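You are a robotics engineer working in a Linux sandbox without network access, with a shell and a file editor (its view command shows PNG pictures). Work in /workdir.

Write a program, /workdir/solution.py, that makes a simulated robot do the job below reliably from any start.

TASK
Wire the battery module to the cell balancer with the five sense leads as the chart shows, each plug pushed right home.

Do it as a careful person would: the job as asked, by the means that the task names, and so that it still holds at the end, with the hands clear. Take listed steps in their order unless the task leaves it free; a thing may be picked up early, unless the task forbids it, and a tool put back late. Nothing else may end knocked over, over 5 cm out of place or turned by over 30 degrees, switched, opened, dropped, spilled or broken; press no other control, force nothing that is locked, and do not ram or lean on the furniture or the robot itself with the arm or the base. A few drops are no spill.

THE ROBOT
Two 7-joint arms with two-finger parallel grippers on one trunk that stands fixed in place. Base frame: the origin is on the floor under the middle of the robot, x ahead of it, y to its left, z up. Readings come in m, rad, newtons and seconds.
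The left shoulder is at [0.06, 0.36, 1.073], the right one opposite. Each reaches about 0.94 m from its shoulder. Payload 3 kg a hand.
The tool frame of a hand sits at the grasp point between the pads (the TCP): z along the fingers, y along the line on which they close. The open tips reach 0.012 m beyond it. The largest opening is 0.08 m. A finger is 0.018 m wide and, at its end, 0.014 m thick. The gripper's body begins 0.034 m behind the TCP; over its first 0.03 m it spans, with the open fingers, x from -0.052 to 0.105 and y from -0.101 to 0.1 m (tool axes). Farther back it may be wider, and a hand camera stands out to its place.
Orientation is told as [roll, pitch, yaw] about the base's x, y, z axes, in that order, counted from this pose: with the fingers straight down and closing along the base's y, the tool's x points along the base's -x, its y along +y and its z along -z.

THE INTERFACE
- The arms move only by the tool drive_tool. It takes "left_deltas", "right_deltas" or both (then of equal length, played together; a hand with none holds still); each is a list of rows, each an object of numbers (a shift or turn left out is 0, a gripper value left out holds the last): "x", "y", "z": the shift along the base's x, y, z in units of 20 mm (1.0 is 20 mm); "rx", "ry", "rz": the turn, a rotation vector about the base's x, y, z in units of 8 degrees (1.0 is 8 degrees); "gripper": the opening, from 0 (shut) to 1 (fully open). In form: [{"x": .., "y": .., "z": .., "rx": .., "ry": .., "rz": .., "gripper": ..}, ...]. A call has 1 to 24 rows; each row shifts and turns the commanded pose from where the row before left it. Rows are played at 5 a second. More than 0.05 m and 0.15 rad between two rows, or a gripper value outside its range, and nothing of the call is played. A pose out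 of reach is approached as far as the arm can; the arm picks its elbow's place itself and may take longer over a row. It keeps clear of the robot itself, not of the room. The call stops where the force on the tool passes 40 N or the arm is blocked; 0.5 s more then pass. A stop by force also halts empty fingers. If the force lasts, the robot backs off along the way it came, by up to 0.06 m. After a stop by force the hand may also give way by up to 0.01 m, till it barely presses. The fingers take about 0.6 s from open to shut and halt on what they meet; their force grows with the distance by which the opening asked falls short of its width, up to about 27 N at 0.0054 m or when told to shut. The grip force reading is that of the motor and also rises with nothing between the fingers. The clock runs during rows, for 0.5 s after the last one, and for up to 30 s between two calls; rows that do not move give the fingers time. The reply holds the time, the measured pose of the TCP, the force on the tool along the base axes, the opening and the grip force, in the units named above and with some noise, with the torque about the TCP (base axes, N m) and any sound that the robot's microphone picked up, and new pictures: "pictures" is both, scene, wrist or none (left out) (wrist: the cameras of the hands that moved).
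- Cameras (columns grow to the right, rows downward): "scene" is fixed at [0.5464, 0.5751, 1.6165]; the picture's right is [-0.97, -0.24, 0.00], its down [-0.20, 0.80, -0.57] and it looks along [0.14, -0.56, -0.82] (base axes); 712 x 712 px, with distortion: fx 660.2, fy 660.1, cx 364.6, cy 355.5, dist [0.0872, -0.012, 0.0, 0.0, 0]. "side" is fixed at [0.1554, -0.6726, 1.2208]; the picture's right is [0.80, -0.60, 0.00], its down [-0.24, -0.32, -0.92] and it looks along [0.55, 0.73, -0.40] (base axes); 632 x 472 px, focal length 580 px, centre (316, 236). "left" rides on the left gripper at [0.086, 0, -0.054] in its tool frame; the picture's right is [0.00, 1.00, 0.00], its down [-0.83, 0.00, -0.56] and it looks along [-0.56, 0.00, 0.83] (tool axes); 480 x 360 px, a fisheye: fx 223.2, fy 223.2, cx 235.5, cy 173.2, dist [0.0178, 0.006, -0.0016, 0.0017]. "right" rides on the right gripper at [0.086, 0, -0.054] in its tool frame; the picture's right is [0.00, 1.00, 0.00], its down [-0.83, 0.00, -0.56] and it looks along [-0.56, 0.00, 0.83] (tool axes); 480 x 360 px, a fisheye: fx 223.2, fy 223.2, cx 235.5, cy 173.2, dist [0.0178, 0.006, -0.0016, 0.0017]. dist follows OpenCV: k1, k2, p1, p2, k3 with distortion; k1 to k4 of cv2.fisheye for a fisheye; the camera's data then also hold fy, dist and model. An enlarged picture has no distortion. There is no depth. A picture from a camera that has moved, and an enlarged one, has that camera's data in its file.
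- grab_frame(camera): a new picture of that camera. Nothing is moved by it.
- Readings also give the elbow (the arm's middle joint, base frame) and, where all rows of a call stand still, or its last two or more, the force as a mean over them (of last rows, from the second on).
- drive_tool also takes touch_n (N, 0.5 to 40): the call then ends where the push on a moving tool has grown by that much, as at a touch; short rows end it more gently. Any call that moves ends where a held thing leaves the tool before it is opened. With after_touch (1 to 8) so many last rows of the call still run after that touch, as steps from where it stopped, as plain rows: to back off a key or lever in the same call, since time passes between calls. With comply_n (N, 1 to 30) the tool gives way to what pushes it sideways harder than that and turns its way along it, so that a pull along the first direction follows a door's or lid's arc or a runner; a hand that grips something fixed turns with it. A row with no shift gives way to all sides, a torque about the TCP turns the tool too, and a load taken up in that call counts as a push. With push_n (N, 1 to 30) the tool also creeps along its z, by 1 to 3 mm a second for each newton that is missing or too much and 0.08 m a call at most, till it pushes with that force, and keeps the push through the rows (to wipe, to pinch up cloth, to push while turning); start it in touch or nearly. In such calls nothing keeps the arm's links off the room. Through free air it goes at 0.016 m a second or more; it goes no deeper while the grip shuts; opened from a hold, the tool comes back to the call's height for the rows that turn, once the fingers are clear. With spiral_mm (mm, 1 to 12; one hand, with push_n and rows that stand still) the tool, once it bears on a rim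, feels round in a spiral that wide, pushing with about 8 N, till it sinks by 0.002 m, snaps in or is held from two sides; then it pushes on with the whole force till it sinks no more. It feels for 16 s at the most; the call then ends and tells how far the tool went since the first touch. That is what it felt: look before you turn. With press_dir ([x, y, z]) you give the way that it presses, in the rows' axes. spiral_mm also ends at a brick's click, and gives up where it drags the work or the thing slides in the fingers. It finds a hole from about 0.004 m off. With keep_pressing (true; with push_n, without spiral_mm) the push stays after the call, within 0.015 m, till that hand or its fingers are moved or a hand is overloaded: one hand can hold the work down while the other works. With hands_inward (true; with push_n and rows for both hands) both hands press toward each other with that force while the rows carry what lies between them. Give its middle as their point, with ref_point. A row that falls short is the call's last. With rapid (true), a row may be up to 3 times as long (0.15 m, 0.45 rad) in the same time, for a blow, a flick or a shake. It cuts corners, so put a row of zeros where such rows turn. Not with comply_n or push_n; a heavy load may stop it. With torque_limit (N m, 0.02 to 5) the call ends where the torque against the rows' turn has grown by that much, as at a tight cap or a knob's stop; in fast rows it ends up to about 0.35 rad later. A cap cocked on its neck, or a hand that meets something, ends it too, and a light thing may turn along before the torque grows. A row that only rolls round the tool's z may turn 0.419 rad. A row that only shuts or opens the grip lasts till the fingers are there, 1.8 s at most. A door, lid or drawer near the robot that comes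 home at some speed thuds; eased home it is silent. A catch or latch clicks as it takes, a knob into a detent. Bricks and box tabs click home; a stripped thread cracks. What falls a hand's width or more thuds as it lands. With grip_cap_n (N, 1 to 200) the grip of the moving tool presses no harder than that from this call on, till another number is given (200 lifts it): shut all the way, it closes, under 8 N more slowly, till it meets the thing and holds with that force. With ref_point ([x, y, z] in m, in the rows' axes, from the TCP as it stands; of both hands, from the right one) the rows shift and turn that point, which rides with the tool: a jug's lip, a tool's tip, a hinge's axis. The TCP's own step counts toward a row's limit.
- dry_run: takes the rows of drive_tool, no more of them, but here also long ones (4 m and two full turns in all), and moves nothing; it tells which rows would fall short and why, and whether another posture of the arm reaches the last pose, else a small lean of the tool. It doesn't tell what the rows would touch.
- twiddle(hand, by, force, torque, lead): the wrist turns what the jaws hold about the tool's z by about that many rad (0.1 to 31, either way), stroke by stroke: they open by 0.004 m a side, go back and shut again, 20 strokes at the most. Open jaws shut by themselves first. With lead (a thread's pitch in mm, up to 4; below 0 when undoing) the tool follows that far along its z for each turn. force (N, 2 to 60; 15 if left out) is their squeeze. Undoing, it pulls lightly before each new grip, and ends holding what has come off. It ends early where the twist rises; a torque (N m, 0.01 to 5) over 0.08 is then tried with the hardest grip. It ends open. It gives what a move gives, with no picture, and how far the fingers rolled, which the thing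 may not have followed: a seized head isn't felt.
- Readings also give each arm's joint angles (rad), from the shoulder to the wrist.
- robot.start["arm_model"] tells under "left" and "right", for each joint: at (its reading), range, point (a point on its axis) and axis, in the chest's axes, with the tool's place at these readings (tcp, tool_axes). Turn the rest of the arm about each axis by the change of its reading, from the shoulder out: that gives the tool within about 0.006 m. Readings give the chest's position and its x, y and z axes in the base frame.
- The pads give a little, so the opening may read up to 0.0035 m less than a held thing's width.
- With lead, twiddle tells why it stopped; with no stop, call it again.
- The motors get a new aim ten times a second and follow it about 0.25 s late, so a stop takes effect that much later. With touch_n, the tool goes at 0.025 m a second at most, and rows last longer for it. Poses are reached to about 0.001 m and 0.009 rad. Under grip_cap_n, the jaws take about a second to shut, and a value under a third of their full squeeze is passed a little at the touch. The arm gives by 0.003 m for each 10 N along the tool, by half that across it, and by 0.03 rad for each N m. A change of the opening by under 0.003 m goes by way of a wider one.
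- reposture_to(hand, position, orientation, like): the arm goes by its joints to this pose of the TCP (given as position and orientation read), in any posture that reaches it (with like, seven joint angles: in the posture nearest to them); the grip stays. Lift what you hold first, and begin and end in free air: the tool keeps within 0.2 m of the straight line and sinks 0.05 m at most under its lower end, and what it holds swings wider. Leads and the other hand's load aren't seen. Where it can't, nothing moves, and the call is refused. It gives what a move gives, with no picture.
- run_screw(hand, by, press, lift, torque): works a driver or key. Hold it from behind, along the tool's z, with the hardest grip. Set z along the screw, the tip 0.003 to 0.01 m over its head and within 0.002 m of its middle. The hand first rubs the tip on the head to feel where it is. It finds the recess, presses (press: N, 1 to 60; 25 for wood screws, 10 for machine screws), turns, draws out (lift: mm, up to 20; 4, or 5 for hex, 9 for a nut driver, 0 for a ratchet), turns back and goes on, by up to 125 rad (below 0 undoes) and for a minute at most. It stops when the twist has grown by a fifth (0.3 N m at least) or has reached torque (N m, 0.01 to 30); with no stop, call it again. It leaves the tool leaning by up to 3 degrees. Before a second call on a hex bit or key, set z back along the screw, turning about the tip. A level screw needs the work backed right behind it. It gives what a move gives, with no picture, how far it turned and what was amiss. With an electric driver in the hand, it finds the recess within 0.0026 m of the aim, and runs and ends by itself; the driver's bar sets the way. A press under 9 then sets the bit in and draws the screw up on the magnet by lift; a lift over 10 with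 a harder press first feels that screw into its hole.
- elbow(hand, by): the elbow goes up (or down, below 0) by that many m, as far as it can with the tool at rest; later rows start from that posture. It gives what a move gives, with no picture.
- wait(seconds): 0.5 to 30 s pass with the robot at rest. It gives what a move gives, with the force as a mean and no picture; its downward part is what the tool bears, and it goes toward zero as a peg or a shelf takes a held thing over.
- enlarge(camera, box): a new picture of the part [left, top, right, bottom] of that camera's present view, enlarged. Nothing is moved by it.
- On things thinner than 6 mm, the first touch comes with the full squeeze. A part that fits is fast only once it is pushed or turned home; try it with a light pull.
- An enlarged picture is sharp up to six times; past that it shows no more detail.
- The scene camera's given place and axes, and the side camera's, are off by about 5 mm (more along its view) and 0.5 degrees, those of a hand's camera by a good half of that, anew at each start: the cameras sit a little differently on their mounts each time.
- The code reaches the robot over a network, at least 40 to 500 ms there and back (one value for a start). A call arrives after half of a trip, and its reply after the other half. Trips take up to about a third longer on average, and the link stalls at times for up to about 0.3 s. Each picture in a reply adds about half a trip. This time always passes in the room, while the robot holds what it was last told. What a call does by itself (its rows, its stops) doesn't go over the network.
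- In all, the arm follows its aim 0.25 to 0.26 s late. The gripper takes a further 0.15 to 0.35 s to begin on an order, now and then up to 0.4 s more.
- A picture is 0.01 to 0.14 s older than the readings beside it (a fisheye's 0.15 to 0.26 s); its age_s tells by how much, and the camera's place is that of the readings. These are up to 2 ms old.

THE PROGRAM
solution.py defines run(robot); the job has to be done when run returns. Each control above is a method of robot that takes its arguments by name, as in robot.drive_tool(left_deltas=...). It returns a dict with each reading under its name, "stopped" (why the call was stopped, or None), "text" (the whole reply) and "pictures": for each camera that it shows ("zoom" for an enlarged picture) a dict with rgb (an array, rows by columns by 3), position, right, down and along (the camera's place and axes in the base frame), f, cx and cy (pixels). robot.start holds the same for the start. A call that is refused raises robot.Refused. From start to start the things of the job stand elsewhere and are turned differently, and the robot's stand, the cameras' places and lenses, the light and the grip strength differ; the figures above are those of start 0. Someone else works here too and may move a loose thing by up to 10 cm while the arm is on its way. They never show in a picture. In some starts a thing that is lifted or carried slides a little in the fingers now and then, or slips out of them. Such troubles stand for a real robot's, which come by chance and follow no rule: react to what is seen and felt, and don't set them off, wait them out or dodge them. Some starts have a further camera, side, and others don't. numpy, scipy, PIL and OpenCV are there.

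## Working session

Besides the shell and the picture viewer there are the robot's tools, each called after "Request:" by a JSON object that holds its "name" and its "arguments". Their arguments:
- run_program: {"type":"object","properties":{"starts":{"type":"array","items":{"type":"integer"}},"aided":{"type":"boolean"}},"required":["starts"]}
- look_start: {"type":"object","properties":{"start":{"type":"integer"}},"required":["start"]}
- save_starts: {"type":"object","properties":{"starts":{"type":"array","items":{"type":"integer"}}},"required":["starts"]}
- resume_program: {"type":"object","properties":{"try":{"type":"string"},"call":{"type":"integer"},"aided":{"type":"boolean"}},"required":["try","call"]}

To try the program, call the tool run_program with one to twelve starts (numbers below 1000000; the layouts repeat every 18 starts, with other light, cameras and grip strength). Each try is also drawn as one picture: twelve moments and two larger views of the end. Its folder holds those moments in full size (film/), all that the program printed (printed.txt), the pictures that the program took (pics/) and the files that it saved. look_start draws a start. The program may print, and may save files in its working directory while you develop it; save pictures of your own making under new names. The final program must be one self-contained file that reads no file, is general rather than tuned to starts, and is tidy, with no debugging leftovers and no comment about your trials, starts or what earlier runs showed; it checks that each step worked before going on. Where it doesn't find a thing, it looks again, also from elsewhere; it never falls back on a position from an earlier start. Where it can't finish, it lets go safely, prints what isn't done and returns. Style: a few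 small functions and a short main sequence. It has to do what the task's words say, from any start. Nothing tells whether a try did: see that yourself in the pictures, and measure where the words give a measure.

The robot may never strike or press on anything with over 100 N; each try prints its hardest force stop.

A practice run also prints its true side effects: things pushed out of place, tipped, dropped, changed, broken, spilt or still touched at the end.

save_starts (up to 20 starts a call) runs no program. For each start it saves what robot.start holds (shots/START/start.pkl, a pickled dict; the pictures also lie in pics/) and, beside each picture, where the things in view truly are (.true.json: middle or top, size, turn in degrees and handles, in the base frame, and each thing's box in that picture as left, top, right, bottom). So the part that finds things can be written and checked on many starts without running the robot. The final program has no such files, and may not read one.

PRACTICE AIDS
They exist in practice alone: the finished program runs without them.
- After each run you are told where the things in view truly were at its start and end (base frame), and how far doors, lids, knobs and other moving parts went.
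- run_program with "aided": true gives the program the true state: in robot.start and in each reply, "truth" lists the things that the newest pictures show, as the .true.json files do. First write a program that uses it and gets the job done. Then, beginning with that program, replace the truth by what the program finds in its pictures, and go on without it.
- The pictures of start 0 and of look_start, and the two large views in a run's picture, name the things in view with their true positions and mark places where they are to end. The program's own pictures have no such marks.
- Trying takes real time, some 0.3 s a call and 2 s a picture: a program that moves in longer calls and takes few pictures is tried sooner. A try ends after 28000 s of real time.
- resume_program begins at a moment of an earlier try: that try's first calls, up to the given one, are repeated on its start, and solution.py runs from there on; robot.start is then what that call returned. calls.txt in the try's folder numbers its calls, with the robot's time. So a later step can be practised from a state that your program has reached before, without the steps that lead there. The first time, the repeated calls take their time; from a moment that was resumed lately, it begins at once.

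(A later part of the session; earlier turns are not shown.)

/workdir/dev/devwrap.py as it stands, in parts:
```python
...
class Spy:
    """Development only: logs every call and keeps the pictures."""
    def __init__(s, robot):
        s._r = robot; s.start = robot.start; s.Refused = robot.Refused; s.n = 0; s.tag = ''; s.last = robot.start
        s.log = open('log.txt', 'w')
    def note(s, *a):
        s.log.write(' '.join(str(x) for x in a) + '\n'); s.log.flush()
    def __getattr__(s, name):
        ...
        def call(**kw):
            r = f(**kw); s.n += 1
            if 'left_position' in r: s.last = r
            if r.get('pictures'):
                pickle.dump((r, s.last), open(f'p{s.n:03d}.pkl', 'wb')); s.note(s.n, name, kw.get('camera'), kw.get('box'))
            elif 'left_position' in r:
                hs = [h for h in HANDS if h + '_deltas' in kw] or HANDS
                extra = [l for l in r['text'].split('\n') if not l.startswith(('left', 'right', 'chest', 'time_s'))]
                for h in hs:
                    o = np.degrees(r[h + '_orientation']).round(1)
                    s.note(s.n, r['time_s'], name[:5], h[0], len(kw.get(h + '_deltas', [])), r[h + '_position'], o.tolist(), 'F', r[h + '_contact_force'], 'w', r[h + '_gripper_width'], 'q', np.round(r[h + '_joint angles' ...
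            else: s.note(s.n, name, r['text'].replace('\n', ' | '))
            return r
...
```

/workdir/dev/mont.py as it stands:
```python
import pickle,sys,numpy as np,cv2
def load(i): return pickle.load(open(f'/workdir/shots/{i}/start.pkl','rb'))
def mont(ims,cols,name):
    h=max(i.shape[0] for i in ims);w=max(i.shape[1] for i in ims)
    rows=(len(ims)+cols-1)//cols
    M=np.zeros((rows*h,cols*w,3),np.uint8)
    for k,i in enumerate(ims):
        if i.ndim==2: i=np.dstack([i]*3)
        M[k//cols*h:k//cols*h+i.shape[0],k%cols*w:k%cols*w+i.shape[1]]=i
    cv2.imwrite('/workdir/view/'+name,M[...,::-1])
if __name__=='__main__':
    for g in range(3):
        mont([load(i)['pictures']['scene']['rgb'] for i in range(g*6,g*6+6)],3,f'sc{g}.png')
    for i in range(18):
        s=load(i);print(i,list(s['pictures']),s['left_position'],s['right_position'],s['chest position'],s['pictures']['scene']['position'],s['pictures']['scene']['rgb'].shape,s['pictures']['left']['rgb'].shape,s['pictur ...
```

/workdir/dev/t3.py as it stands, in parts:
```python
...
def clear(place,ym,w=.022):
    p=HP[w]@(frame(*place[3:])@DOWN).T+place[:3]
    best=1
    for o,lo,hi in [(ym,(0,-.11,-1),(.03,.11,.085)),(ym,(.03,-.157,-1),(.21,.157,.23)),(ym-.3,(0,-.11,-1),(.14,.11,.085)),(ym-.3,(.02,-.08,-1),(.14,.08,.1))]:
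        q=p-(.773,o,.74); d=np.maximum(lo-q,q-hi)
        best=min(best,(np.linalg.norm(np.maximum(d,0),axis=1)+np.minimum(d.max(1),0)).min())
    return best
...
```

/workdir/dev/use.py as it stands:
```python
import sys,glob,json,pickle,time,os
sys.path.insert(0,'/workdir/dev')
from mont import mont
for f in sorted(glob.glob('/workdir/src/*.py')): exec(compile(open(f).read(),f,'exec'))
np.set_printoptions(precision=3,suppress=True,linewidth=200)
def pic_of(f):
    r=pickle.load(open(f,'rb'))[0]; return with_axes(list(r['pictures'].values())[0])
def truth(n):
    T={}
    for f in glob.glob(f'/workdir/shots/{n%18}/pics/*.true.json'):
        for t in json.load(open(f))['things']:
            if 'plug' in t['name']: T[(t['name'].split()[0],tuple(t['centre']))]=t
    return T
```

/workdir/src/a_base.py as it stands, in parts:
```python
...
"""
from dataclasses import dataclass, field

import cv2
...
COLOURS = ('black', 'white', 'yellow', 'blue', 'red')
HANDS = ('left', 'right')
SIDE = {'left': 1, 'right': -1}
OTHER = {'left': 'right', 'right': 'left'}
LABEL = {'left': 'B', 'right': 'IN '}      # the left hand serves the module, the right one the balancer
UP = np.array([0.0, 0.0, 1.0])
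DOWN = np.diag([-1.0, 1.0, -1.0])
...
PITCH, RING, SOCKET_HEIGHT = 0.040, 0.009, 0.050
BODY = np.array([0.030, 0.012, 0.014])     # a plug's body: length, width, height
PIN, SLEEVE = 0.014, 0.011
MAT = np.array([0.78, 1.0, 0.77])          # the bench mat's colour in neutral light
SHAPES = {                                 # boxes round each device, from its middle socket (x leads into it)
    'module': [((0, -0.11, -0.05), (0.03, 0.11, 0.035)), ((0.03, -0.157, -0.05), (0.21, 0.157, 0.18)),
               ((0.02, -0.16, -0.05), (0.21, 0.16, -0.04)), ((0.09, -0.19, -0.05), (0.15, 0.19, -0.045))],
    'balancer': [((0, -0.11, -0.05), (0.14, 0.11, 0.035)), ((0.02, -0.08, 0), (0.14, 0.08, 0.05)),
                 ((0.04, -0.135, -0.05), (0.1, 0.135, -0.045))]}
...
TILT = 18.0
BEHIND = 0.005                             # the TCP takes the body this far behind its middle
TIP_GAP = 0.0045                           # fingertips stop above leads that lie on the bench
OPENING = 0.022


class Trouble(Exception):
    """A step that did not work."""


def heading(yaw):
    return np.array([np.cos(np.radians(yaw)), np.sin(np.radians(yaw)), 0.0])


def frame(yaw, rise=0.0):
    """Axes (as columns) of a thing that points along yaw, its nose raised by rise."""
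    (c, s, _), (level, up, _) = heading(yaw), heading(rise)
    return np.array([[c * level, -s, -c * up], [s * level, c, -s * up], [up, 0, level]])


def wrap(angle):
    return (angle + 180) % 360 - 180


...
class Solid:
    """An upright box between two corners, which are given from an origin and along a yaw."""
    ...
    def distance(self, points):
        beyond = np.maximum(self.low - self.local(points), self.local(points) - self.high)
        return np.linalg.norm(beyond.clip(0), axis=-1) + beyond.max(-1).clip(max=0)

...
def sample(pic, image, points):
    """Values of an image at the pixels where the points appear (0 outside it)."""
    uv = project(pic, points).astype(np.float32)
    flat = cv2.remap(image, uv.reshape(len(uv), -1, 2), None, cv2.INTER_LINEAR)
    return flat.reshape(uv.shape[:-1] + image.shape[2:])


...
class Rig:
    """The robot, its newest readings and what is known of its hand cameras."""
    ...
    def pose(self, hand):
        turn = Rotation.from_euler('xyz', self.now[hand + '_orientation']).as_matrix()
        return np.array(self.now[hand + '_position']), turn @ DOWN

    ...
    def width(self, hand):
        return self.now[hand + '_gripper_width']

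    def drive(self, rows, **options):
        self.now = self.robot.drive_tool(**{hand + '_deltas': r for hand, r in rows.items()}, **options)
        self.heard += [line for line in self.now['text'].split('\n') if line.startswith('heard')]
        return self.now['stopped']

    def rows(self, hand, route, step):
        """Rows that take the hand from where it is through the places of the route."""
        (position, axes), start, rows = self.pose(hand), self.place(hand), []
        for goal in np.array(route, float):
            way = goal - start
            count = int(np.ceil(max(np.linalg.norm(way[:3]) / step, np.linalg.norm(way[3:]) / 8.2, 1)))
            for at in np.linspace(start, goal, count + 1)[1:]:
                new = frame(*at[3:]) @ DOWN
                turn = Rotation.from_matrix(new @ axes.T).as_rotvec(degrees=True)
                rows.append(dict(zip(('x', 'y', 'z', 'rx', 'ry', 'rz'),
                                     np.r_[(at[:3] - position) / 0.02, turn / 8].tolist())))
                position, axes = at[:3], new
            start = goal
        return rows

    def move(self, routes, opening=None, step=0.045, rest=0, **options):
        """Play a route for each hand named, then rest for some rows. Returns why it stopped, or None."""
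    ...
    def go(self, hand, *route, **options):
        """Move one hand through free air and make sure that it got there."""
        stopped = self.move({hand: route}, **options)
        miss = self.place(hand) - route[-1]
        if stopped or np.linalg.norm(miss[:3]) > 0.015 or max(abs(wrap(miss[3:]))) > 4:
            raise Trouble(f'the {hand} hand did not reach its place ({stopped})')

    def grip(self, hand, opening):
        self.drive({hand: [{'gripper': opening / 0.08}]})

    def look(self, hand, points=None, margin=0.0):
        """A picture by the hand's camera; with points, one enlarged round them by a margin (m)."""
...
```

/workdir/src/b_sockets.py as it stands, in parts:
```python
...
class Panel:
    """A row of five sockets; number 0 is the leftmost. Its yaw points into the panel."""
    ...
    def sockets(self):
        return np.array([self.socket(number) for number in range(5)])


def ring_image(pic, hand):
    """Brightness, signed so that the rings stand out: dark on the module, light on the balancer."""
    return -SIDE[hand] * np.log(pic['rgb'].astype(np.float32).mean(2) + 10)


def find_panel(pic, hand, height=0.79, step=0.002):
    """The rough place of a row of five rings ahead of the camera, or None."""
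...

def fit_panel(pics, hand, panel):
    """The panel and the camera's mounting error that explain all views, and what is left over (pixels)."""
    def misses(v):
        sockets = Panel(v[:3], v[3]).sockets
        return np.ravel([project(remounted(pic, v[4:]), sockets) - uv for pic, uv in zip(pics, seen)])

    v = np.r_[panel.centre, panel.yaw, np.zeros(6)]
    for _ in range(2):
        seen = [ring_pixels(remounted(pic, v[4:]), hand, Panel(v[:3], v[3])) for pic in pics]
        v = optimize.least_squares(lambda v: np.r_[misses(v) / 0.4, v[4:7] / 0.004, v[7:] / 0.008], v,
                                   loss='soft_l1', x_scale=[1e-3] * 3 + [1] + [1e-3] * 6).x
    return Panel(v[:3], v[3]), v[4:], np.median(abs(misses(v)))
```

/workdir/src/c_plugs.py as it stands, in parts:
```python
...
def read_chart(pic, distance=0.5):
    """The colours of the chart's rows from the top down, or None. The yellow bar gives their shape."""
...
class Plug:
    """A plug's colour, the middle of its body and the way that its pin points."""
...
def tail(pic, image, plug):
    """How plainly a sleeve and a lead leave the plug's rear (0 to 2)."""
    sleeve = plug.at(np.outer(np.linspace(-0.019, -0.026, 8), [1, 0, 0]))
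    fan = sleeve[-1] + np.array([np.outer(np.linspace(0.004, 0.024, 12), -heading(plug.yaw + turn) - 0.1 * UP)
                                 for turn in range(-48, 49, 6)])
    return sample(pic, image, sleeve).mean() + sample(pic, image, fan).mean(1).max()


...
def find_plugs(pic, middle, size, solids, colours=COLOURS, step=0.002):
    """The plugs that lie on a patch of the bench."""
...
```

```bash
cd /workdir; cat > src/d_plan.py <<'E'
# ---------------------------------------------------------------- what is known of the bench

@dataclass
class Bench:
    """Each hand measures the panels that it serves, for each arm has small errors of its own."""
    panels: dict = field(default_factory=dict)      # (hand, device): Panel
    chart: list = field(default_factory=list)       # the colour for each socket number
    home: set = field(default_factory=set)          # (device, number) of the plugs that are in
    loose: list = field(default_factory=list)
    views: list = field(default_factory=list)
    failures: Counter = field(default_factory=Counter)

    def panel(self, device, hand=None):
        return self.panels.get((hand, device)) or self.panels[SERVED_BY[device], device]

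    def top(self, hand):
        return self.panel(SERVES[hand]).centre[2] - SOCKET_HEIGHT

    @property
    def front(self):
        """The x of the panels' faces."""
        return min(self.panel(device).sockets[:, 0].min() for device in SHAPES)

    def solids(self, columns=False):
        """The devices and the plugs that are in; as columns, these also fill the room under them."""
        panels = {device: self.panel(device) for device in SHAPES}
        return ([Solid(panels[d].centre, panels[d].yaw, *box) for d in SHAPES for box in SHAPES[d]]
                + [Solid(panels[d].socket(n), panels[d].yaw, (-0.043, -0.007, -0.05 if columns else -0.007),
                         (0, 0.007, 0.007)) for d, n in self.home])

    def bare(self, points):
        """How far each point is seen to be bare mat (0 to 1)."""
        return np.max([sample(pic, pic['maps']['mat'], points) for pic in self.views], 0)


# ---------------------------------------------------------------- planning

@dataclass
class Grasp:
    """A hand's place at a plug, and how far the hand is turned from the plug once it has shut."""
    hand: str
    place: np.ndarray
    opening: float
    turn: float
    style: tuple


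@lru_cache
def hand_points(opening):
    """Points on the fingers and on the rest of the hand, in the tool's axes."""
    def skin(low, high, step):
        grid = np.stack(np.meshgrid(*(np.linspace(a, b, int((b - a) / step) + 2) for a, b in zip(low, high))), -1)
        return grid[((grid == low) | (grid == high)).any(-1)]

    finger = np.vstack([skin((-0.009, 0, -0.006), (0.009, 0.014, 0.012), 0.004),
                        skin((-0.01, 0, -0.034), (0.01, 0.024, -0.006), 0.008)]) + [0, opening / 2, 0]
    return np.vstack([finger, finger * [1, -1, 1], *(skin(*box, 0.012) for box in HAND_BOXES)])


def clearance(place, opening, solids):
    points = place[:3] + hand_points(opening) @ (frame(*place[3:]) @ DOWN).T
    return min((solid.distance(points).min() for solid in solids), default=1.0)


def in_reach(hand, place):
    """Whether the arm gets there without being stretched straight or winding its wrist to the stop."""
    fingers = frame(*place[3:]) @ -UP
    arm = place[:3] - 0.21 * fingers - SHOULDER * [1, SIDE[hand], 1]
    along = arm @ fingers
    stretch = np.hypot(np.linalg.norm(arm - along * fingers) - 0.088, along)
    return stretch < 0.7 and -135 < SIDE[hand] * place[3] < 125


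def socket_place(panel, number, gap):
    """The hand's place with the plug held as usual and its body this far from the panel."""
    tcp = panel.socket(number) - (gap + BODY[0] / 2 + BEHIND) * heading(panel.yaw)
    return np.array([*tcp + (grasp_height(TILT) - BODY[2] / 2) * UP, panel.yaw, TILT])


def grasp_height(tilt):
    """The TCP's height over the bench when the fingertips leave their gap."""
    return TIP_GAP + np.array([0.012, 0.009]) @ abs(heading(tilt)[:2])


def grasps(bench, plug, hand, styles):
    """The ways, of those styles (twist, tilt, shift), in which the hand can come down on the plug."""
    fixed = bench.solids(columns=True)
    others = [Solid(other.centre, other.yaw, (-0.026, -0.006, -0.05), (0.024, 0.006, 0.007))
              for other in bench.loose if 0.011 < np.linalg.norm(other.centre - plug.centre) < 0.15]
    for style in styles:
        twist, tilt, shift = style
        turn = 180 * round(twist / 180)
        level, askew, _ = abs(heading(twist - turn))
        opening = round(min((0.012 + 0.024 * askew) / level + 0.01, 0.066), 3)
        yaw = plug.yaw + twist
        x, y, _ = plug.at([shift, 0, 0]) + np.tan(np.radians(tilt)) * 0.01 * (heading(plug.yaw + turn) - heading(yaw))
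        place = np.array([x, y, bench.top(hand) + grasp_height(tilt), wrap(yaw), tilt])
        if (in_reach(hand, place) and clearance(place, opening, fixed) > 0.004
                and clearance(place, opening, others) > 0):
            yield Grasp(hand, place, opening, turn, style)


def direct_grasp(bench, plug, device, number):
    """A grasp from which the plug can go straight into its socket, or None."""
    hands = [hand for hand in (SERVED_BY[device], OTHER[SERVED_BY[device]]) if (hand, device) in bench.panels
             and in_reach(hand, socket_place(bench.panel(device), number, 0))]
    return next((grasp for hand in hands for grasp in grasps(bench, plug, hand, PLUGGING)), None)


def any_grasp(bench, plug):
    """A grasp that is good for carrying, or None."""
    hands = sorted(HANDS, key=lambda hand: -SIDE[hand] * plug.centre[1])
    return next((grasp for hand in hands for grasp in grasps(bench, plug, hand, CARRYING)), None)


def open_ends(bench):
    """The loose plug meant for each empty socket, as far as it has been seen."""
    ends = {}
    for number, colour in enumerate(bench.chart):
        plugs = sorted([plug for plug in bench.loose if plug.colour == colour][:2], key=lambda plug: -plug.centre[1])
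        empty = [(device, number) for device in SHAPES if (device, number) not in bench.home]
        if len(plugs) == 1 and len(empty) == 2 and plugs[0].yaw < 0:
            empty.reverse()
        ends.update(zip(empty, plugs))
    return ends


def free_spot(bench, grasp, socket, anchor):
    """A bare place to lay the held plug, outside its socket and within the lead's length of the anchor."""
    device, number = socket
    hand, side, wish = grasp.hand, SIDE[SERVED_BY[device]], bench.panel(device).socket(number)
    patch = np.stack(np.mgrid[-0.04:0.031:0.005, -0.03:0.031:0.004, 0:1], -1).reshape(-1, 3) * [1, 1, 0]
    weight = np.exp(-(patch[:, 0] / 0.025) ** 2 - (patch[:, 1] / 0.015) ** 2)
    spots = []
    for out, aside, yaw in product(np.arange(0.12, 0.25, 0.008), np.arange(-0.1, 0.3, 0.02), (75, 55)):
        plug = Plug('', np.array([bench.front - out, wish[1] + side * aside, bench.top(hand)]), side * yaw)
        place = np.array([*plug.at([grasp.style[2], 0, grasp.place[2] - bench.top(hand)]),
                          wrap(plug.yaw + grasp.turn), grasp.place[4]])
        clutter = 1 - np.average(bench.bare(plug.at(patch)), weights=weight)
        off_bench = 1 - bench.bare(plug.centre - [0.035, 0, 0] + patch * [0.1, 2, 0]).max()
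        crowding = sum(max(0, 0.06 - np.linalg.norm(other.centre - plug.centre)) for other in bench.loose)
        tension = max(0, np.linalg.norm(plug.centre - anchor) - (LEAD - 0.04))
        if in_reach(hand, place):
            spots.append((4 * clutter + 5 * off_bench + 30 * crowding + 20 * tension + 3 * abs(aside - 0.12)
                          + 2 * abs(out - 0.15), place))
    if not spots:
        raise Trouble('there is no place to lay the plug')
    return min(spots, key=lambda spot: spot[0])[1]


def haul_route(bench, grasp, far):
    """Places, high over the bench, that draw the far plug away from the devices; and where it then lies."""
    side, goal = np.sign(grasp.place[1] - far.centre[1]), min(bench.front - 0.11, far.centre[0] - 0.04)
    for span in np.arange(0.22, 0.45, 0.03):
        end, x = far.centre[:2].copy(), goal - 0.12
        tcp = np.array([x, end[1] + side * np.sqrt(max(span ** 2 - (end[0] - x) ** 2, 0))])
        route = [tcp.copy()]
        while end[0] > goal:
            tcp[1] += side * 0.005
            end = tcp + (end - tcp) * min(1, span / np.linalg.norm(end - tcp))
        height = bench.top(grasp.hand) + np.sqrt((LEAD - 0.02) ** 2 - span ** 2)
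        route = [np.array([*at, height, wrap(side * 70 + grasp.turn), min(grasp.place[4], 0)]) for at in route + [tcp]]
        if all(in_reach(grasp.hand, place) for place in route):
            return route, np.array([*end, far.centre[2]])
    raise Trouble('the lead cannot be drawn out')
E
cat > src/e_act.py <<'E'
# ---------------------------------------------------------------- moving about

def raised(place, by):
    return place + [0, 0, by, 0, 0]


def travel(rig, bench, hand, goal, **options):
    """Go to a place by way of the free lane before the devices, the other hand making room."""
    lane, height = bench.front - 0.13, bench.top(hand) + 0.11
    start, end = rig.place(hand), np.array(goal)
    start[2], end[2] = max(start[2], height), max(end[2], height)
    route = [start, np.r_[min(start[0], lane), start[1:]], np.r_[min(end[0], lane), end[1:]], end, goal]
    aside = rig.place(OTHER[hand])
    if SIDE[hand] * (goal[1] - aside[1]) < 0.3:
        rig.go(OTHER[hand], [min(aside[0], lane - 0.05), goal[1] - SIDE[hand] * 0.36, *aside[2:]])
    rig.go(hand, *route, **options)


def lookout(bench, hand):
    x, y, z = bench.panel(SERVES[hand]).centre
    return np.array([x - 0.18, y + SIDE[hand] * 0.1, z + 0.14, 0, 10])


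def survey(rig, bench):
    """Both hands look over their halves of the bench for loose plugs."""
    for hand in HANDS:
        if np.linalg.norm(rig.place(hand)[:3] - lookout(bench, hand)[:3]) > 0.01:
            travel(rig, bench, hand, lookout(bench, hand), rest=1)
    bench.views, bench.loose, sightings = [rig.look(hand) for hand in HANDS], [], []
    for hand, pic in zip(HANDS, bench.views):
        middle = np.array([bench.front - 0.06, pic['position'][1], bench.top(hand)])
        sightings += [(np.linalg.norm(plug.centre - pic['position']), plug)
                      for plug in find_plugs(pic, middle, (0.44, 0.7), bench.solids())]
    for _, plug in sorted(sightings, key=lambda sighting: sighting[0]):
        if all(other.colour != plug.colour or np.linalg.norm(other.centre - plug.centre) > 0.03
               for other in bench.loose):
            bench.loose.append(plug)


# ---------------------------------------------------------------- measuring the devices

def measure_panel(rig, bench, devices):
    """Each hand named views its device from three sides, which also tells how its camera is mounted."""
    pics = {hand: [] for hand in devices}
    for back, out, up, yaw, tilt in (0.1, 0.07, 0.095, -35, 18), (0.1, -0.035, 0.095, 25, 18), (0.09, 0.03, 0.19, 0, -3):
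        rig.move({hand: [[*bench.panel(device).centre + [-back, SIDE[hand] * out, up], SIDE[hand] * yaw, tilt]]
                  for hand, device in devices.items()}, rest=2)
        for hand, device in devices.items():
            rig.error[hand] = np.zeros(6)
            pics[hand].append(rig.look(hand, bench.panel(device).sockets, 0.025))
    for hand, device in devices.items():
        bench.panels[hand, device], rig.error[hand], mismatch = fit_panel(pics[hand], device, bench.panel(device))
        NOTE(hand, device, bench.panels[hand, device], rig.error[hand] * 1e3, mismatch)


def locate_devices(rig, bench):
    for x, y in (0.59, 0.12), (0.55, 0.25), (0.55, -0.02):
        rig.move({hand: [[x, y + SIDE[hand] * 0.2, 0.93, 0, 10]] for hand in HANDS}, rest=1, opening=OPENING)
        bench.panels = {(hand, SERVES[hand]): find_panel(rig.look(hand), SERVES[hand]) for hand in HANDS}
        if all(bench.panels.values()):
            break
    else:
        raise Trouble('the sockets were not found')
    measure_panel(rig, bench, SERVES)
    if not in_reach('right', socket_place(bench.panel('balancer'), 0, -0.005)):
        rig.go('right', lookout(bench, 'right') - [0, 0.2, 0, 0, 0])
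        measure_panel(rig, bench, {'left': 'balancer'})


def look_at_chart(rig, bench):
    x, y, z = bench.panel('balancer').centre
    for aside, up in (-0.03, 0.3), (-0.15, 0.34), (0.06, 0.38):
        travel(rig, bench, 'right', np.array([x - 0.16, y + aside, z + up, 0, 35]), rest=1)
        bench.chart = read_chart(rig.look('right', [x + 0.26, y, z + 0.11], 0.3))
        if bench.chart:
            return
    raise Trouble('the chart could not be read')


# ---------------------------------------------------------------- handling plugs

def check_held(rig, hand):
    if not 0.008 < rig.width(hand) < 0.0155:
        raise Trouble('the plug is not in the fingers as it should be')


def settle(rig, hand, place):
    """Close what is left of the way to a place."""
    for _ in range(3):
        miss = rig.place(hand) - place
        if np.linalg.norm(miss[:3]) > 0.001 or max(abs(miss[3:])) > 1:
            rig.go(hand, place)


def pick(rig, bench, plug, grasp, styles):
    """Look at the plug once more from close by, take it and lift it. Returns the grasp as made."""
    hand = grasp.hand
    travel(rig, bench, hand, raised(grasp.place, 0.07), opening=grasp.opening, rest=1)
    middle = np.array([*plug.centre[:2], bench.top(hand)])
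    seen = find_plugs(rig.look(hand, plug.centre, 0.055), middle, (0.12, 0.12), bench.solids(), [plug.colour])
    NOTE('close', plug, seen)
    if not seen or np.linalg.norm(seen[0].centre - plug.centre) > 0.02 or abs(wrap(seen[0].yaw - plug.yaw)) > 25:
        raise Trouble('the plug is no longer where it was')
    bench.loose = [other for other in bench.loose if other is not plug]
    grasp = next(grasps(bench, seen[0], hand, [grasp.style, *styles]), None)
    if grasp is None:
        raise Trouble('there is no room for the hand at the plug')
    rig.go(hand, raised(grasp.place, 0.06), raised(grasp.place, 0.018), opening=grasp.opening)
    settle(rig, hand, raised(grasp.place, 0.018))
    rig.move({hand: [grasp.place]}, touch_n=6)
    if rig.place(hand)[2] > grasp.place[2] + 0.004:
        raise Trouble('something lies under the fingers')
    rig.grip(hand, 0)
    check_held(rig, hand)
    rig.go(hand, raised(grasp.place, 0.05))
    check_held(rig, hand)
    return grasp


def lay_down(rig, bench, hand, place):
    travel(rig, bench, hand, raised(place, 0.03))
    check_held(rig, hand)
    rig.move({hand: [raised(place, 0.001)]}, touch_n=4)
    let_go(rig, hand)


def let_go(rig, hand):
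    rig.grip(hand, OPENING)
    rig.go(hand, raised(rig.place(hand), 0.05))


def shift(rig, bench, socket, plug, grasp, far, haul):
    """Move a plug to a free spot; with haul, first draw the lead's far plug away from the devices."""
    grasp, anchor = pick(rig, bench, plug, grasp, CARRYING), far.centre
    if haul:
        route, anchor = haul_route(bench, grasp, far)
        NOTE('haul', route, anchor)
        travel(rig, bench, grasp.hand, route[0])
        rig.go(grasp.hand, route[1], step=0.025)
        PEEK(rig, OTHER[grasp.hand])
        bench.loose = [other for other in bench.loose if other is not far] + [Plug(far.colour, anchor, far.yaw)]
    lay_down(rig, bench, grasp.hand, free_spot(bench, grasp, socket, anchor))


def plug_in(rig, bench, socket, plug, grasp):
    hand, (device, number) = grasp.hand, socket
    panel = bench.panel(device, hand)
    pick(rig, bench, plug, grasp, PLUGGING)
    PEEK(rig, hand, True)
    travel(rig, bench, hand, socket_place(panel, number, 0.05), rest=1)
    check_held(rig, hand)
    PEEK(rig, hand, True)
    rig.go(hand, socket_place(panel, number, PIN + 0.006))
    settle(rig, hand, socket_place(panel, number, PIN + 0.006))
    rig.heard.clear()
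    rig.drive({hand: [{}, {}]}, push_n=18, spiral_mm=5, press_dir=heading(panel.yaw).tolist())
    NOTE('depth', (rig.place(hand) - socket_place(panel, number, 0)) * [1e3, 1e3, 1e3, 1, 1])
    if not any('snap' in line for line in rig.heard):
        PEEK(rig, hand, True)
        rig.go(hand, socket_place(panel, number, 0.05))
        lay_down(rig, bench, hand, free_spot(bench, grasp, socket, panel.socket(number)))
        raise Trouble('the plug did not go home')
    bench.home.add(socket)
    let_go(rig, hand)


# ---------------------------------------------------------------- the job

def next_step(bench):
    """What to do now, as (socket, action, arguments), or None. Hemmed-in plugs are freed first."""
    ends = open_ends(bench)
    direct = {socket: direct_grasp(bench, plug, *socket) for socket, plug in ends.items()}
    steps = []
    for socket, plug in ends.items():
        device, number = socket
        mate, side = (SERVES[OTHER[SERVED_BY[device]]], number), SIDE[SERVED_BY[device]]
        far = ends.get(mate) or Plug(plug.colour, bench.panel(mate[0]).socket(number), 0)
        if direct[socket]:
            y = bench.panel(device).socket(number)[1]
            covers = sum(s[0] == device and s != socket and side * (p.centre[1] - y) < 0.04 for s, p in ends.items())
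            steps.append((3 + side + 0.3 * covers - 0.01 * side * number, socket, plug_in, (plug, direct[socket])))
            continue
        own, other = any_grasp(bench, plug), mate in ends and any_grasp(bench, far)
        if own:
            steps.append((plug.centre[0], socket, shift, (plug, own, far, mate in ends and not direct[mate])))
        elif other:
            steps.append((plug.centre[0] + 0.001, mate, shift, (far, other, plug, True)))
    NOTE('ends', *(f'{s[0][0]}{s[1]}({1e3 * (bench.front - p.centre[0]):.0f},{1e3 * (p.centre[1] - bench.panel(s[0]).socket(s[1])[1]):.0f},{p.yaw:.0f}){direct[s].style[0] if direct[s] else "X"}' for s, p in ends.items()))
    steps = [step for step in steps if bench.failures[step[1]] < 4]
    return min(steps, key=lambda step: step[0] + 0.5 * bench.failures[step[1]])[1:] if steps else None


def wire_up(rig, bench):
    for _ in range(24):
        survey(rig, bench)
        step = next_step(bench)
        if step is None:
            return
        socket, action, arguments = step
        NOTE('STEP', socket, action.__name__, arguments[1].hand, arguments[1].style, arguments[3:])
        try:
            action(rig, bench, socket, *arguments)
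        except Trouble as trouble:
            NOTE('TROUBLE', trouble)
            bench.failures[socket] += 1
            let_go(rig, arguments[1].hand)


def run(robot):
    rig, bench = Rig(robot), Bench()
    locate_devices(rig, bench)
    look_at_chart(rig, bench)
    wire_up(rig, bench)
    print(len(bench.home), dict(bench.failures))
E
python3 - <<'E'
s=open('/workdir/src/a_base.py').read()
s=s.replace('''from dataclasses import dataclass, field
''','''from collections import Counter
from dataclasses import dataclass, field
from functools import lru_cache
from itertools import product
''')
s=s.replace('''LABEL = {'left': 'B', 'right': 'IN '}      # the left hand serves the module, the right one the balancer
''','''SERVES = {'left': 'module', 'right': 'balancer'}
SERVED_BY = {device: hand for hand, device in SERVES.items()}
LABEL = {'module': 'B', 'balancer': 'IN '}
''')
s=s.replace("PIN, SLEEVE = 0.014, 0.011\n","PIN, SLEEVE, LEAD = 0.014, 0.011, 0.545\n")
s=s.replace('''OPENING = 0.022
''','''OPENING = 0.022
PLUGGING = [(twist, TILT, -BEHIND) for twist in (0, 15, -15, 30, -30, 45, -45)]
CARRYING = PLUGGING[:5] + [(0, tilt, shift) for shift in (0.004, 0.012) for tilt in (-20, -33)] + [
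    (180, tilt, shift) for shift in (0.004, 0.01) for tilt in (18, 27)] + PLUGGING[5:]

# The robot
SHOULDER = np.array([0.06, 0.36, 1.073])
HAND_BOXES = [((-0.028, -0.101, -0.11), (0.028, 0.101, -0.034)), ((-0.052, -0.02, -0.08), (-0.028, 0.02, -0.04)),
              ((0.03, -0.014, -0.068), (0.1, 0.014, -0.04)), ((-0.05, -0.05, -0.22), (0.05, 0.05, -0.11))]
''')
s=s.replace('''        for goal in np.array(route, float):
            way = goal - start
''','''        for goal in np.array(route, float):
            way = goal - start
            if rows and not way.any():
                continue
''')
open('/workdir/src/a_base.py','w').write(s)
s=open('/workdir/src/b_sockets.py').read()
s=s.replace('(pic, hand','(pic, device').replace('(pics, hand','(pics, device').replace('v[4:]), hand,','v[4:]), device,').replace('return -SIDE[hand] * np','return (-1 if device == \'module\' else 1) * np')
open('/workdir/src/b_sockets.py','w').write(s)
E
cat > dev/tail.py <<'E'
_run = run
def NOTE(*a): SPY.note('#', *a)
def PEEK(rig, hand, held=False):
    if held:
        p, axes = rig.pose(hand); rig.look(hand, p + axes @ [0, 0, 0.01], 0.035)
    else: rig.look(hand)
    t = SPY.truth
    if t: SPY.note('# truth', [(x['name'][:3], x['centre'], x['yaw'], x.get('tilt')) for x in t if 'plug' in x['name'] and (not held or np.linalg.norm(x['centre'] - rig.pose(hand)[0]) < 0.03)])
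def run(robot):
    global SPY
    SPY = Spy(robot)
    _run(SPY)
E
python3 - <<'E'
s=open('/workdir/dev/devwrap.py').read()
s=s.replace("s.tag = '';","s.tag = ''; s.truth = None;").replace("            if 'left_position' in r: s.last = r\n","            if 'left_position' in r: s.last = r\n            if r.get('pictures'): s.truth = r.get('truth')\n")
open('/workdir/dev/devwrap.py','w').write(s)
E
cat > mk.sh <<'E'
#!/bin/bash
cd /workdir; cat src/*.py dev/devwrap.py dev/tail.py $1 > solution.py; python3 -c "import ast;ast.parse(open('solution.py').read())"
E
chmod +x mk.sh; ./mk.sh
cat > dev/t6.py <<'E'
from use import *
NOTE=print
YM=pickle.load(open('ym.pkl','rb'))
for n in range(18):
    ym=YM[n]; b=Bench(chart=list(COLOURS))
    b.panels={('left','module'):Panel(np.array([.773,ym,.79]),0),('right','balancer'):Panel(np.array([.773,ym-.3,.79]),0)}
    if not in_reach('right', socket_place(b.panel('balancer'), 0, -0.005)): b.panels['left','balancer']=b.panel('balancer')
    for (c,p),t in truth(n).items():
        L=p[1]>ym-0.1; yaw=wrap(t['yaw']-90) if L else wrap(t['yaw']+90)
        b.loose.append(Plug(c,np.array(p)-0.002*heading(yaw),yaw))
    t0=time.time(); e=open_ends(b); out=[]
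    for s,p in e.items():
        g=direct_grasp(b,p,*s)
        if not g:
            g=any_grasp(b,p); out.append(f'{s[0][0]}{s[1]}:{(g.hand[0],g.style) if g else None}')
        elif g.hand!=SERVED_BY[s[0]]: out.append(f'{s[0][0]}{s[1]} by {g.hand}')
    print(n,round(ym,3),len(b.panels),*out,round(time.time()-t0,1))
E
cd dev; python3 t6.py
```

```text
0 0.175 2 b0:None m2:('l', (0, -33, 0.004)) b2:None 0.2
1 0.375 3 m0:('l', (180, 18, 0.01)) b0 by left b1 by left m2:None b2:('r', (0, -33, 0.004)) m4:None 0.1
2 0.375 3 b0 by left b1 by left m2:('l', (0, -20, 0.004)) b2:None m4:None 0.2
3 0.275 2 m2:None b2:('r', (0, -33, 0.004)) 0.1
4 0.275 2 b0:None m2:('l', (0, -20, 0.004)) b2:None m3:None m4:None 0.2
5 0.225 2 b0:None m2:('l', (0, -20, 0.004)) b2:None m4:None 0.2
6 0.325 3 m0:None b0:('r', (0, 18.0, -0.005)) m2:('l', (0, -20, 0.004)) b2:None 0.2
7 0.375 3 b0 by left b1 by left m2:None b2:None m4:None 0.2
8 0.375 3 m0:('l', (180, 18, 0.004)) b0 by left b1 by left m2:None b2:None m4:None b4:('r', (0, -20, 0.004)) 0.2
9 0.275 2 b2:None 0.1
10 0.275 2 m2:('l', (0, -20, 0.004)) b2:None m4:None 0.1
11 0.275 2 m2:None b2:('r', (0, -33, 0.004)) 0.1
12 0.325 3 b0 by left b2:None b4:('r', (0, -20, 0.004)) 0.1
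13 0.275 2 m2:('l', (0, -20, 0.004)) b2:None m3:None m4:None b4:None 0.2
14 0.225 2 m0:None m2:('l', (0, -20, 0.004)) b2:None m4:None 0.2
15 0.275 2 m0:('l', (0, -20, 0.004)) b0:None m2:None b2:('r', (0, -20, 0.004)) m4:None 0.2
16 0.175 2 b2:None m4:None b4:('r', (0, -20, 0.004)) 0.1
17 0.375 3 b0 by left b1 by left m2:('l', (0, -20, 0.004)) b2:None m3:None m4:None b4:('r', (0, -20, 0.004)) 0.2
```

```bash
cd /workdir; python3 - <<'E'
s=open('/workdir/src/d_plan.py').read()
s=s.replace("def in_reach(hand, place):","def in_reach(hand, place, spare=0.01):").replace("stretch < 0.7 and","stretch < 0.72 - spare and")
s=s.replace("socket_place(bench.panel(device), number, 0))]","socket_place(bench.panel(device), number, 0), 0.025)]")
s=s.replace("if all(in_reach(grasp.hand, place) for place in route)","if all(in_reach(grasp.hand, place, 0.025) for place in route)")
open('/workdir/src/d_plan.py','w').write(s)
s=open('/workdir/src/e_act.py').read()
s=s.replace("socket_place(bench.panel('balancer'), 0, -0.005))","socket_place(bench.panel('balancer'), 0, 0), 0.03)")
open('/workdir/src/e_act.py','w').write(s)
E
sed -i 's/0, -0.005))/0, 0), 0.03)/' dev/t6.py; ./mk.sh; cd dev; python3 t6.py | grep -E "^(7|8|6|12) "
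```

```text
6 0.325 3 m0:None b0:('r', (0, 18.0, -0.005)) m2:('l', (0, -20, 0.004)) b2:None 0.2
7 0.375 3 b0 by left b1 by left m2:None b2:None m4:None 0.2
8 0.375 3 m0:('l', (0, -20, 0.004)) b0 by left b1 by left m2:None b2:None m4:None b4:('r', (0, -20, 0.004)) 0.2
12 0.325 3 b0 by left b2:None b4:('r', (0, -20, 0.004)) 0.1
```

Request:
{"name": "run_program", "arguments": {"starts": [45,52], "aided": true}}

```text
start 45: the program ran to its end; ended at 378 s after 229 calls; force stops 1, the hardest at 45 N; side effects: none; picture: runs/010_start45/film.png
truly, at the start (base frame, m): black sense lead middle [0.641, 0.173, 0.742]; black plug middle [0.642, 0.444, 0.747], turned 179.0 degrees; black plug middle [0.634, -0.096, 0.747], turned -175.0 degrees; white sense lead middle [0.603, 0.213, 0.742]; white plug middle [0.607, 0.485, 0.747], turned 179.0 degrees; white plug middle [0.599, -0.059, 0.747], turned 179.0 degrees; yellow sense lead middle [0.716, 0.207, 0.743]; yellow plug middle [0.709, 0.479, 0.747], turned -179.0 degrees; yellow plug middle [0.722, -0.065, 0.747], turned -179.0 degrees; blue sense lead middle [0.64, 0.027, 0.743]; blue plug middle [0.623, 0.293, 0.747], turned 166.0 degrees; blue plug middle [0.66, -0.242, 0.747], turned -176.0 degrees; red sense lead middle [0.712, 0.05, 0.742]; red plug middle [0.677, 0.32, 0.747], turned -173.0 degrees; red plug middle [0.747, -0.22, 0.747], turned -173.0 degrees
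truly, at the end (base frame, m): black sense lead middle [0.667, 0.165, 0.76]; black plug middle [0.76, 0.355, 0.79], turned 92.0 degrees; black plug middle [0.76, 0.055, 0.79], turned -90.0 degrees; white sense lead middle [0.675, 0.119, 0.765]; white plug middle [0.76, 0.315, 0.79], turned 90.0 degrees; white plug middle [0.756, 0.015, 0.79], turned -90.0 degrees; yellow sense lead middle [0.639, 0.136, 0.76]; yellow plug middle [0.76, 0.275, 0.79], turned 90.0 degrees; yellow plug middle [0.76, -0.025, 0.79], turned -90.0 degrees; blue sense lead middle [0.68, 0.07, 0.778]; blue plug middle [0.76, 0.235, 0.79], turned 124.0 degrees; blue plug middle [0.76, -0.065, 0.79], turned -90.0 degrees; red sense lead middle [0.724, 0.037, 0.753]; red plug middle [0.682, 0.279, 0.747], turned -172.0 degrees; red plug middle [0.76, -0.105, 0.79], turned -90.0 degrees; wiring chart middle [1.043, -0.104, 0.902], turned -117.0 degrees
9 {('balancer', 2): 1}

start 52: the program ran to its end; ended at 666 s after 339 calls; force stops 2, the hardest at 40 N; side effects: none; picture: runs/010_start52/film.png
truly, at the start (base frame, m): black sense lead middle [0.651, -0.017, 0.742]; black plug middle [0.648, 0.255, 0.747], turned -179.0 degrees; black plug middle [0.653, -0.289, 0.747], turned -180.0 degrees; white sense lead middle [0.575, 0.094, 0.742]; white plug middle [0.588, 0.365, 0.747], turned 177.0 degrees; white plug middle [0.562, -0.178, 0.747], turned 177.0 degrees; yellow sense lead middle [0.702, 0.094, 0.742]; yellow plug middle [0.692, 0.365, 0.747], turned -177.0 degrees; yellow plug middle [0.715, -0.177, 0.747], turned -178.0 degrees; blue sense lead middle [0.625, 0.081, 0.742]; blue plug middle [0.641, 0.352, 0.747], turned 177.0 degrees; blue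 plug middle [0.609, -0.191, 0.747], turned 177.0 degrees; red sense lead middle [0.681, 0.012, 0.743]; red plug middle [0.709, 0.276, 0.747], turned -179.0 degrees; red plug middle [0.692, -0.254, 0.747], turned 176.0 degrees
truly, at the end (base frame, m): black sense lead middle [0.664, -0.009, 0.755]; black plug middle [0.638, 0.225, 0.746], turned -175.0 degrees; black plug middle [0.76, -0.046, 0.79], turned -89.0 degrees; white sense lead middle [0.625, 0.087, 0.748]; white plug middle [0.617, 0.352, 0.746], turned 95.0 degrees; white plug middle [0.623, -0.151, 0.748], turned 103.0 degrees; yellow sense lead middle [0.62, 0.07, 0.757]; yellow plug middle [0.666, 0.266, 0.752], turned 98.0 degrees; yellow plug middle [0.759, -0.125, 0.79], turned -91.0 degrees; blue sense lead middle [0.627, 0.011, 0.752]; blue plug middle [0.638, 0.27, 0.747], turned 162.0 degrees; blue plug middle [0.76, -0.165, 0.79], turned -90.0 degrees; red sense lead middle [0.661, -0.014, 0.767]; red plug middle [0.76, 0.095, 0.79], turned 101.0 degrees; red plug middle [0.76, -0.205, 0.79], turned -15.0 degrees; wiring chart middle [1.024, -0.194, 0.902], turned -89.0 degrees
5 {('balancer', 1): 4, ('module', 3): 2, ('module', 1): 3, ('module', 0): 3, ('module', 2): 4}
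```

```bash
cd /workdir; grep -E "^#" runs/010_start45/log.txt | grep -v "^# close" | cut -c1-260
```

```text
# left module Panel(centre=array([0.7738, 0.2754, 0.7916]), yaw=np.float64(0.25331886723939007)) [ 3.8048  2.1753 -4.3063 -3.1797 -1.3665  2.75  ] 0.06354306219226658
# right balancer Panel(centre=array([ 0.7718, -0.0262,  0.7902]), yaw=np.float64(0.16765080218115716)) [-2.3773  1.0783  4.0167  3.8662  2.4531 -2.2924] 0.024567265158296436
# ends m0(130,86,88)0 b0(139,-150,-81)0 m1(164,168,88)0 b1(174,-72,-90)0 m2(63,201,89)-45 b2(51,-38,-89)X m3(148,54,74)0 b3(113,-175,-86)0 m4(93,122,97)-45 b4(27,-113,-80)0
# STEP ('module', 2) shift left (0, -20, 0.004) (True,)
# haul [array([  0.5416,   0.0632,   1.2182,  70.    , -20.    ]), array([  0.5416,   0.1882,   1.2182,  70.    , -20.    ])] [0.6604 0.003  0.7472]
# truth [('bla', [0.642, 0.444, 0.747], 179.0, 90), ('bla', [0.634, -0.096, 0.747], -175.0, 90), ('whi', [0.607, 0.485, 0.747], 179.0, 90), ('whi', [0.599, -0.059, 0.747], 179.0, 90), ('yel', [0.541, 0.186, 1.206], 160.0, 89), ('yel', [0.635, 0.025, 0.753], 17
# ends m0(130,86,87)0 b0(139,-150,-80)0 m1(164,167,89)0 b1(174,-71,-90)0 m2(205,114,45)0 b2(137,56,-62)0 m3(148,55,74)0 b3(113,-174,-85)0 m4(93,122,97)-45 b4(26,-112,-80)0
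# STEP ('balancer', 0) plug_in right (0, 18.0, -0.005) ()
# truth [('bla', [0.632, -0.096, 0.797], -174.0, 90)]
# truth [('bla', [0.712, 0.051, 0.791], -90.0, 90)]
# depth [ 2.0906  0.6951  0.4003  0.2986 -0.8097]
# ends m0(138,60,86)0 m1(164,168,89)0 b1(174,-71,-90)0 b2(136,59,-36)0 m3(148,58,76)0 b3(113,-175,-85)0 m4(93,122,97)-45 b4(26,-112,-80)0
# STEP ('balancer', 1) plug_in right (0, 18.0, -0.005) ()
# truth [('whi', [0.598, -0.059, 0.799], -180.0, 90)]
# truth [('whi', [0.707, 0.014, 0.788], -90.0, 90)]
# depth [ 2.1736  1.1949  0.5003 -0.4554 -1.2119]
# ends m0(138,60,87)X m1(162,122,85)X b2(120,64,-37)0 m3(148,58,76)0 b3(113,-176,-85)0 m4(93,122,98)-45 b4(27,-114,-80)0
# STEP ('balancer', 2) plug_in right (0, 18.0, -0.005) ()
# truth [('yel', [0.649, 0.039, 0.797], -125.0, 84)]
# truth [('yel', [0.71, -0.028, 0.791], -90.0, 84)]
# depth [-4.5434  0.5947  2.2003  0.055  -0.8112]
# truth [('yel', [0.755, -0.026, 0.793], -90.0, 83)]
# TROUBLE the right hand did not reach its place (stopped in row 13 (right hand): the force on the tool passed its limit at 45 N (the readings are from after the stop); the commanded pose is now the measured one)
# ends m0(137,-39,92)-15 m1(176,-161,76)0 m2(209,112,58)0 b2(110,-55,-63)15 m3(144,49,94)-15 b3(113,-175,-85)0 m4(93,122,97)-45 b4(27,-112,-80)0
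# STEP ('balancer', 3) plug_in right (0, 18.0, -0.005) ()
# truth [('blu', [0.659, -0.245, 0.796], -176.0, 90)]
# truth [('blu', [0.708, -0.067, 0.79], -90.0, 90)]
# depth [ 0.4395  0.5946  0.3003  0.388  -0.9238]
# ends m0(137,-39,95)0 m1(176,-160,75)0 m2(209,112,58)0 b2(112,-57,-48)0 m3(149,33,100)0 m4(93,122,97)-45 b4(26,-113,-80)0
# STEP ('balancer', 4) plug_in right (0, 18.0, -0.005) ()
# truth [('red', [0.747, -0.22, 0.8], -173.0, 90)]
# truth [('red', [0.707, -0.109, 0.792], -91.0, 89)]
# depth [ 1.4225  0.7944 -0.5997 -0.0819 -0.5819]
# ends m0(137,-39,95)0 m1(176,-160,75)0 m2(209,112,58)0 b2(112,-57,-46)0 m3(149,32,100)0 m4(87,79,99)X
# STEP ('balancer', 2) plug_in right (0, 18.0, -0.005) ()
# truth [('yel', [0.662, -0.084, 0.796], -138.0, 90)]
# truth [('yel', [0.712, -0.027, 0.79], -90.0, 91)]
# depth [ 1.2566  1.4947  0.7003 -0.3993 -1.2108]
# ends m0(137,-39,95)0 m1(187,-133,76)0 m2(211,110,61)0 m3(138,20,97)0 m4(88,81,97)X
# STEP ('module', 3) plug_in left (0, 18.0, -0.005) ()
# truth [('blu', [0.632, 0.259, 0.794], 140.0, 90)]
# truth [('blu', [0.711, 0.236, 0.789], 88.0, 90)]
# depth [-2.8213 -0.6306  2.5389 -0.0897 -1.3841]
# ends m0(136,-37,94)0 m1(194,-114,98)0 m2(210,110,61)0 m4(87,81,97)X
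# STEP ('module', 2) plug_in left (0, 18.0, -0.005) ()
# truth [('yel', [0.563, 0.388, 0.797], 150.0, 90)]
# truth [('yel', [0.712, 0.273, 0.79], 90.0, 90)]
# depth [ 0.0556 -0.6302  0.3389 -0.1614 -1.7851]
# ends m0(137,-38,94)15 m1(179,-114,102)0 m4(88,81,98)X
# STEP ('module', 1) plug_in left (0, 18.0, -0.005) ()
# truth [('whi', [0.589, 0.206, 0.798], -167.0, 89)]
# truth [('whi', [0.708, 0.316, 0.789], 90.0, 89)]
# depth [ 0.7324 -0.7298  0.5389 -0.1387 -1.2123]
# ends m0(136,-37,92)30 m4(88,81,98)X
# STEP ('module', 0) plug_in left (30, 18.0, -0.005) ()
# truth [('bla', [0.63, 0.323, 0.791], 78.0, 90)]
# truth [('bla', [0.717, 0.357, 0.786], -75.0, 90)]
# depth [-3.3907 -1.5295  3.3389  0.0663 -4.2996]
# ends m4(88,81,97)X
```

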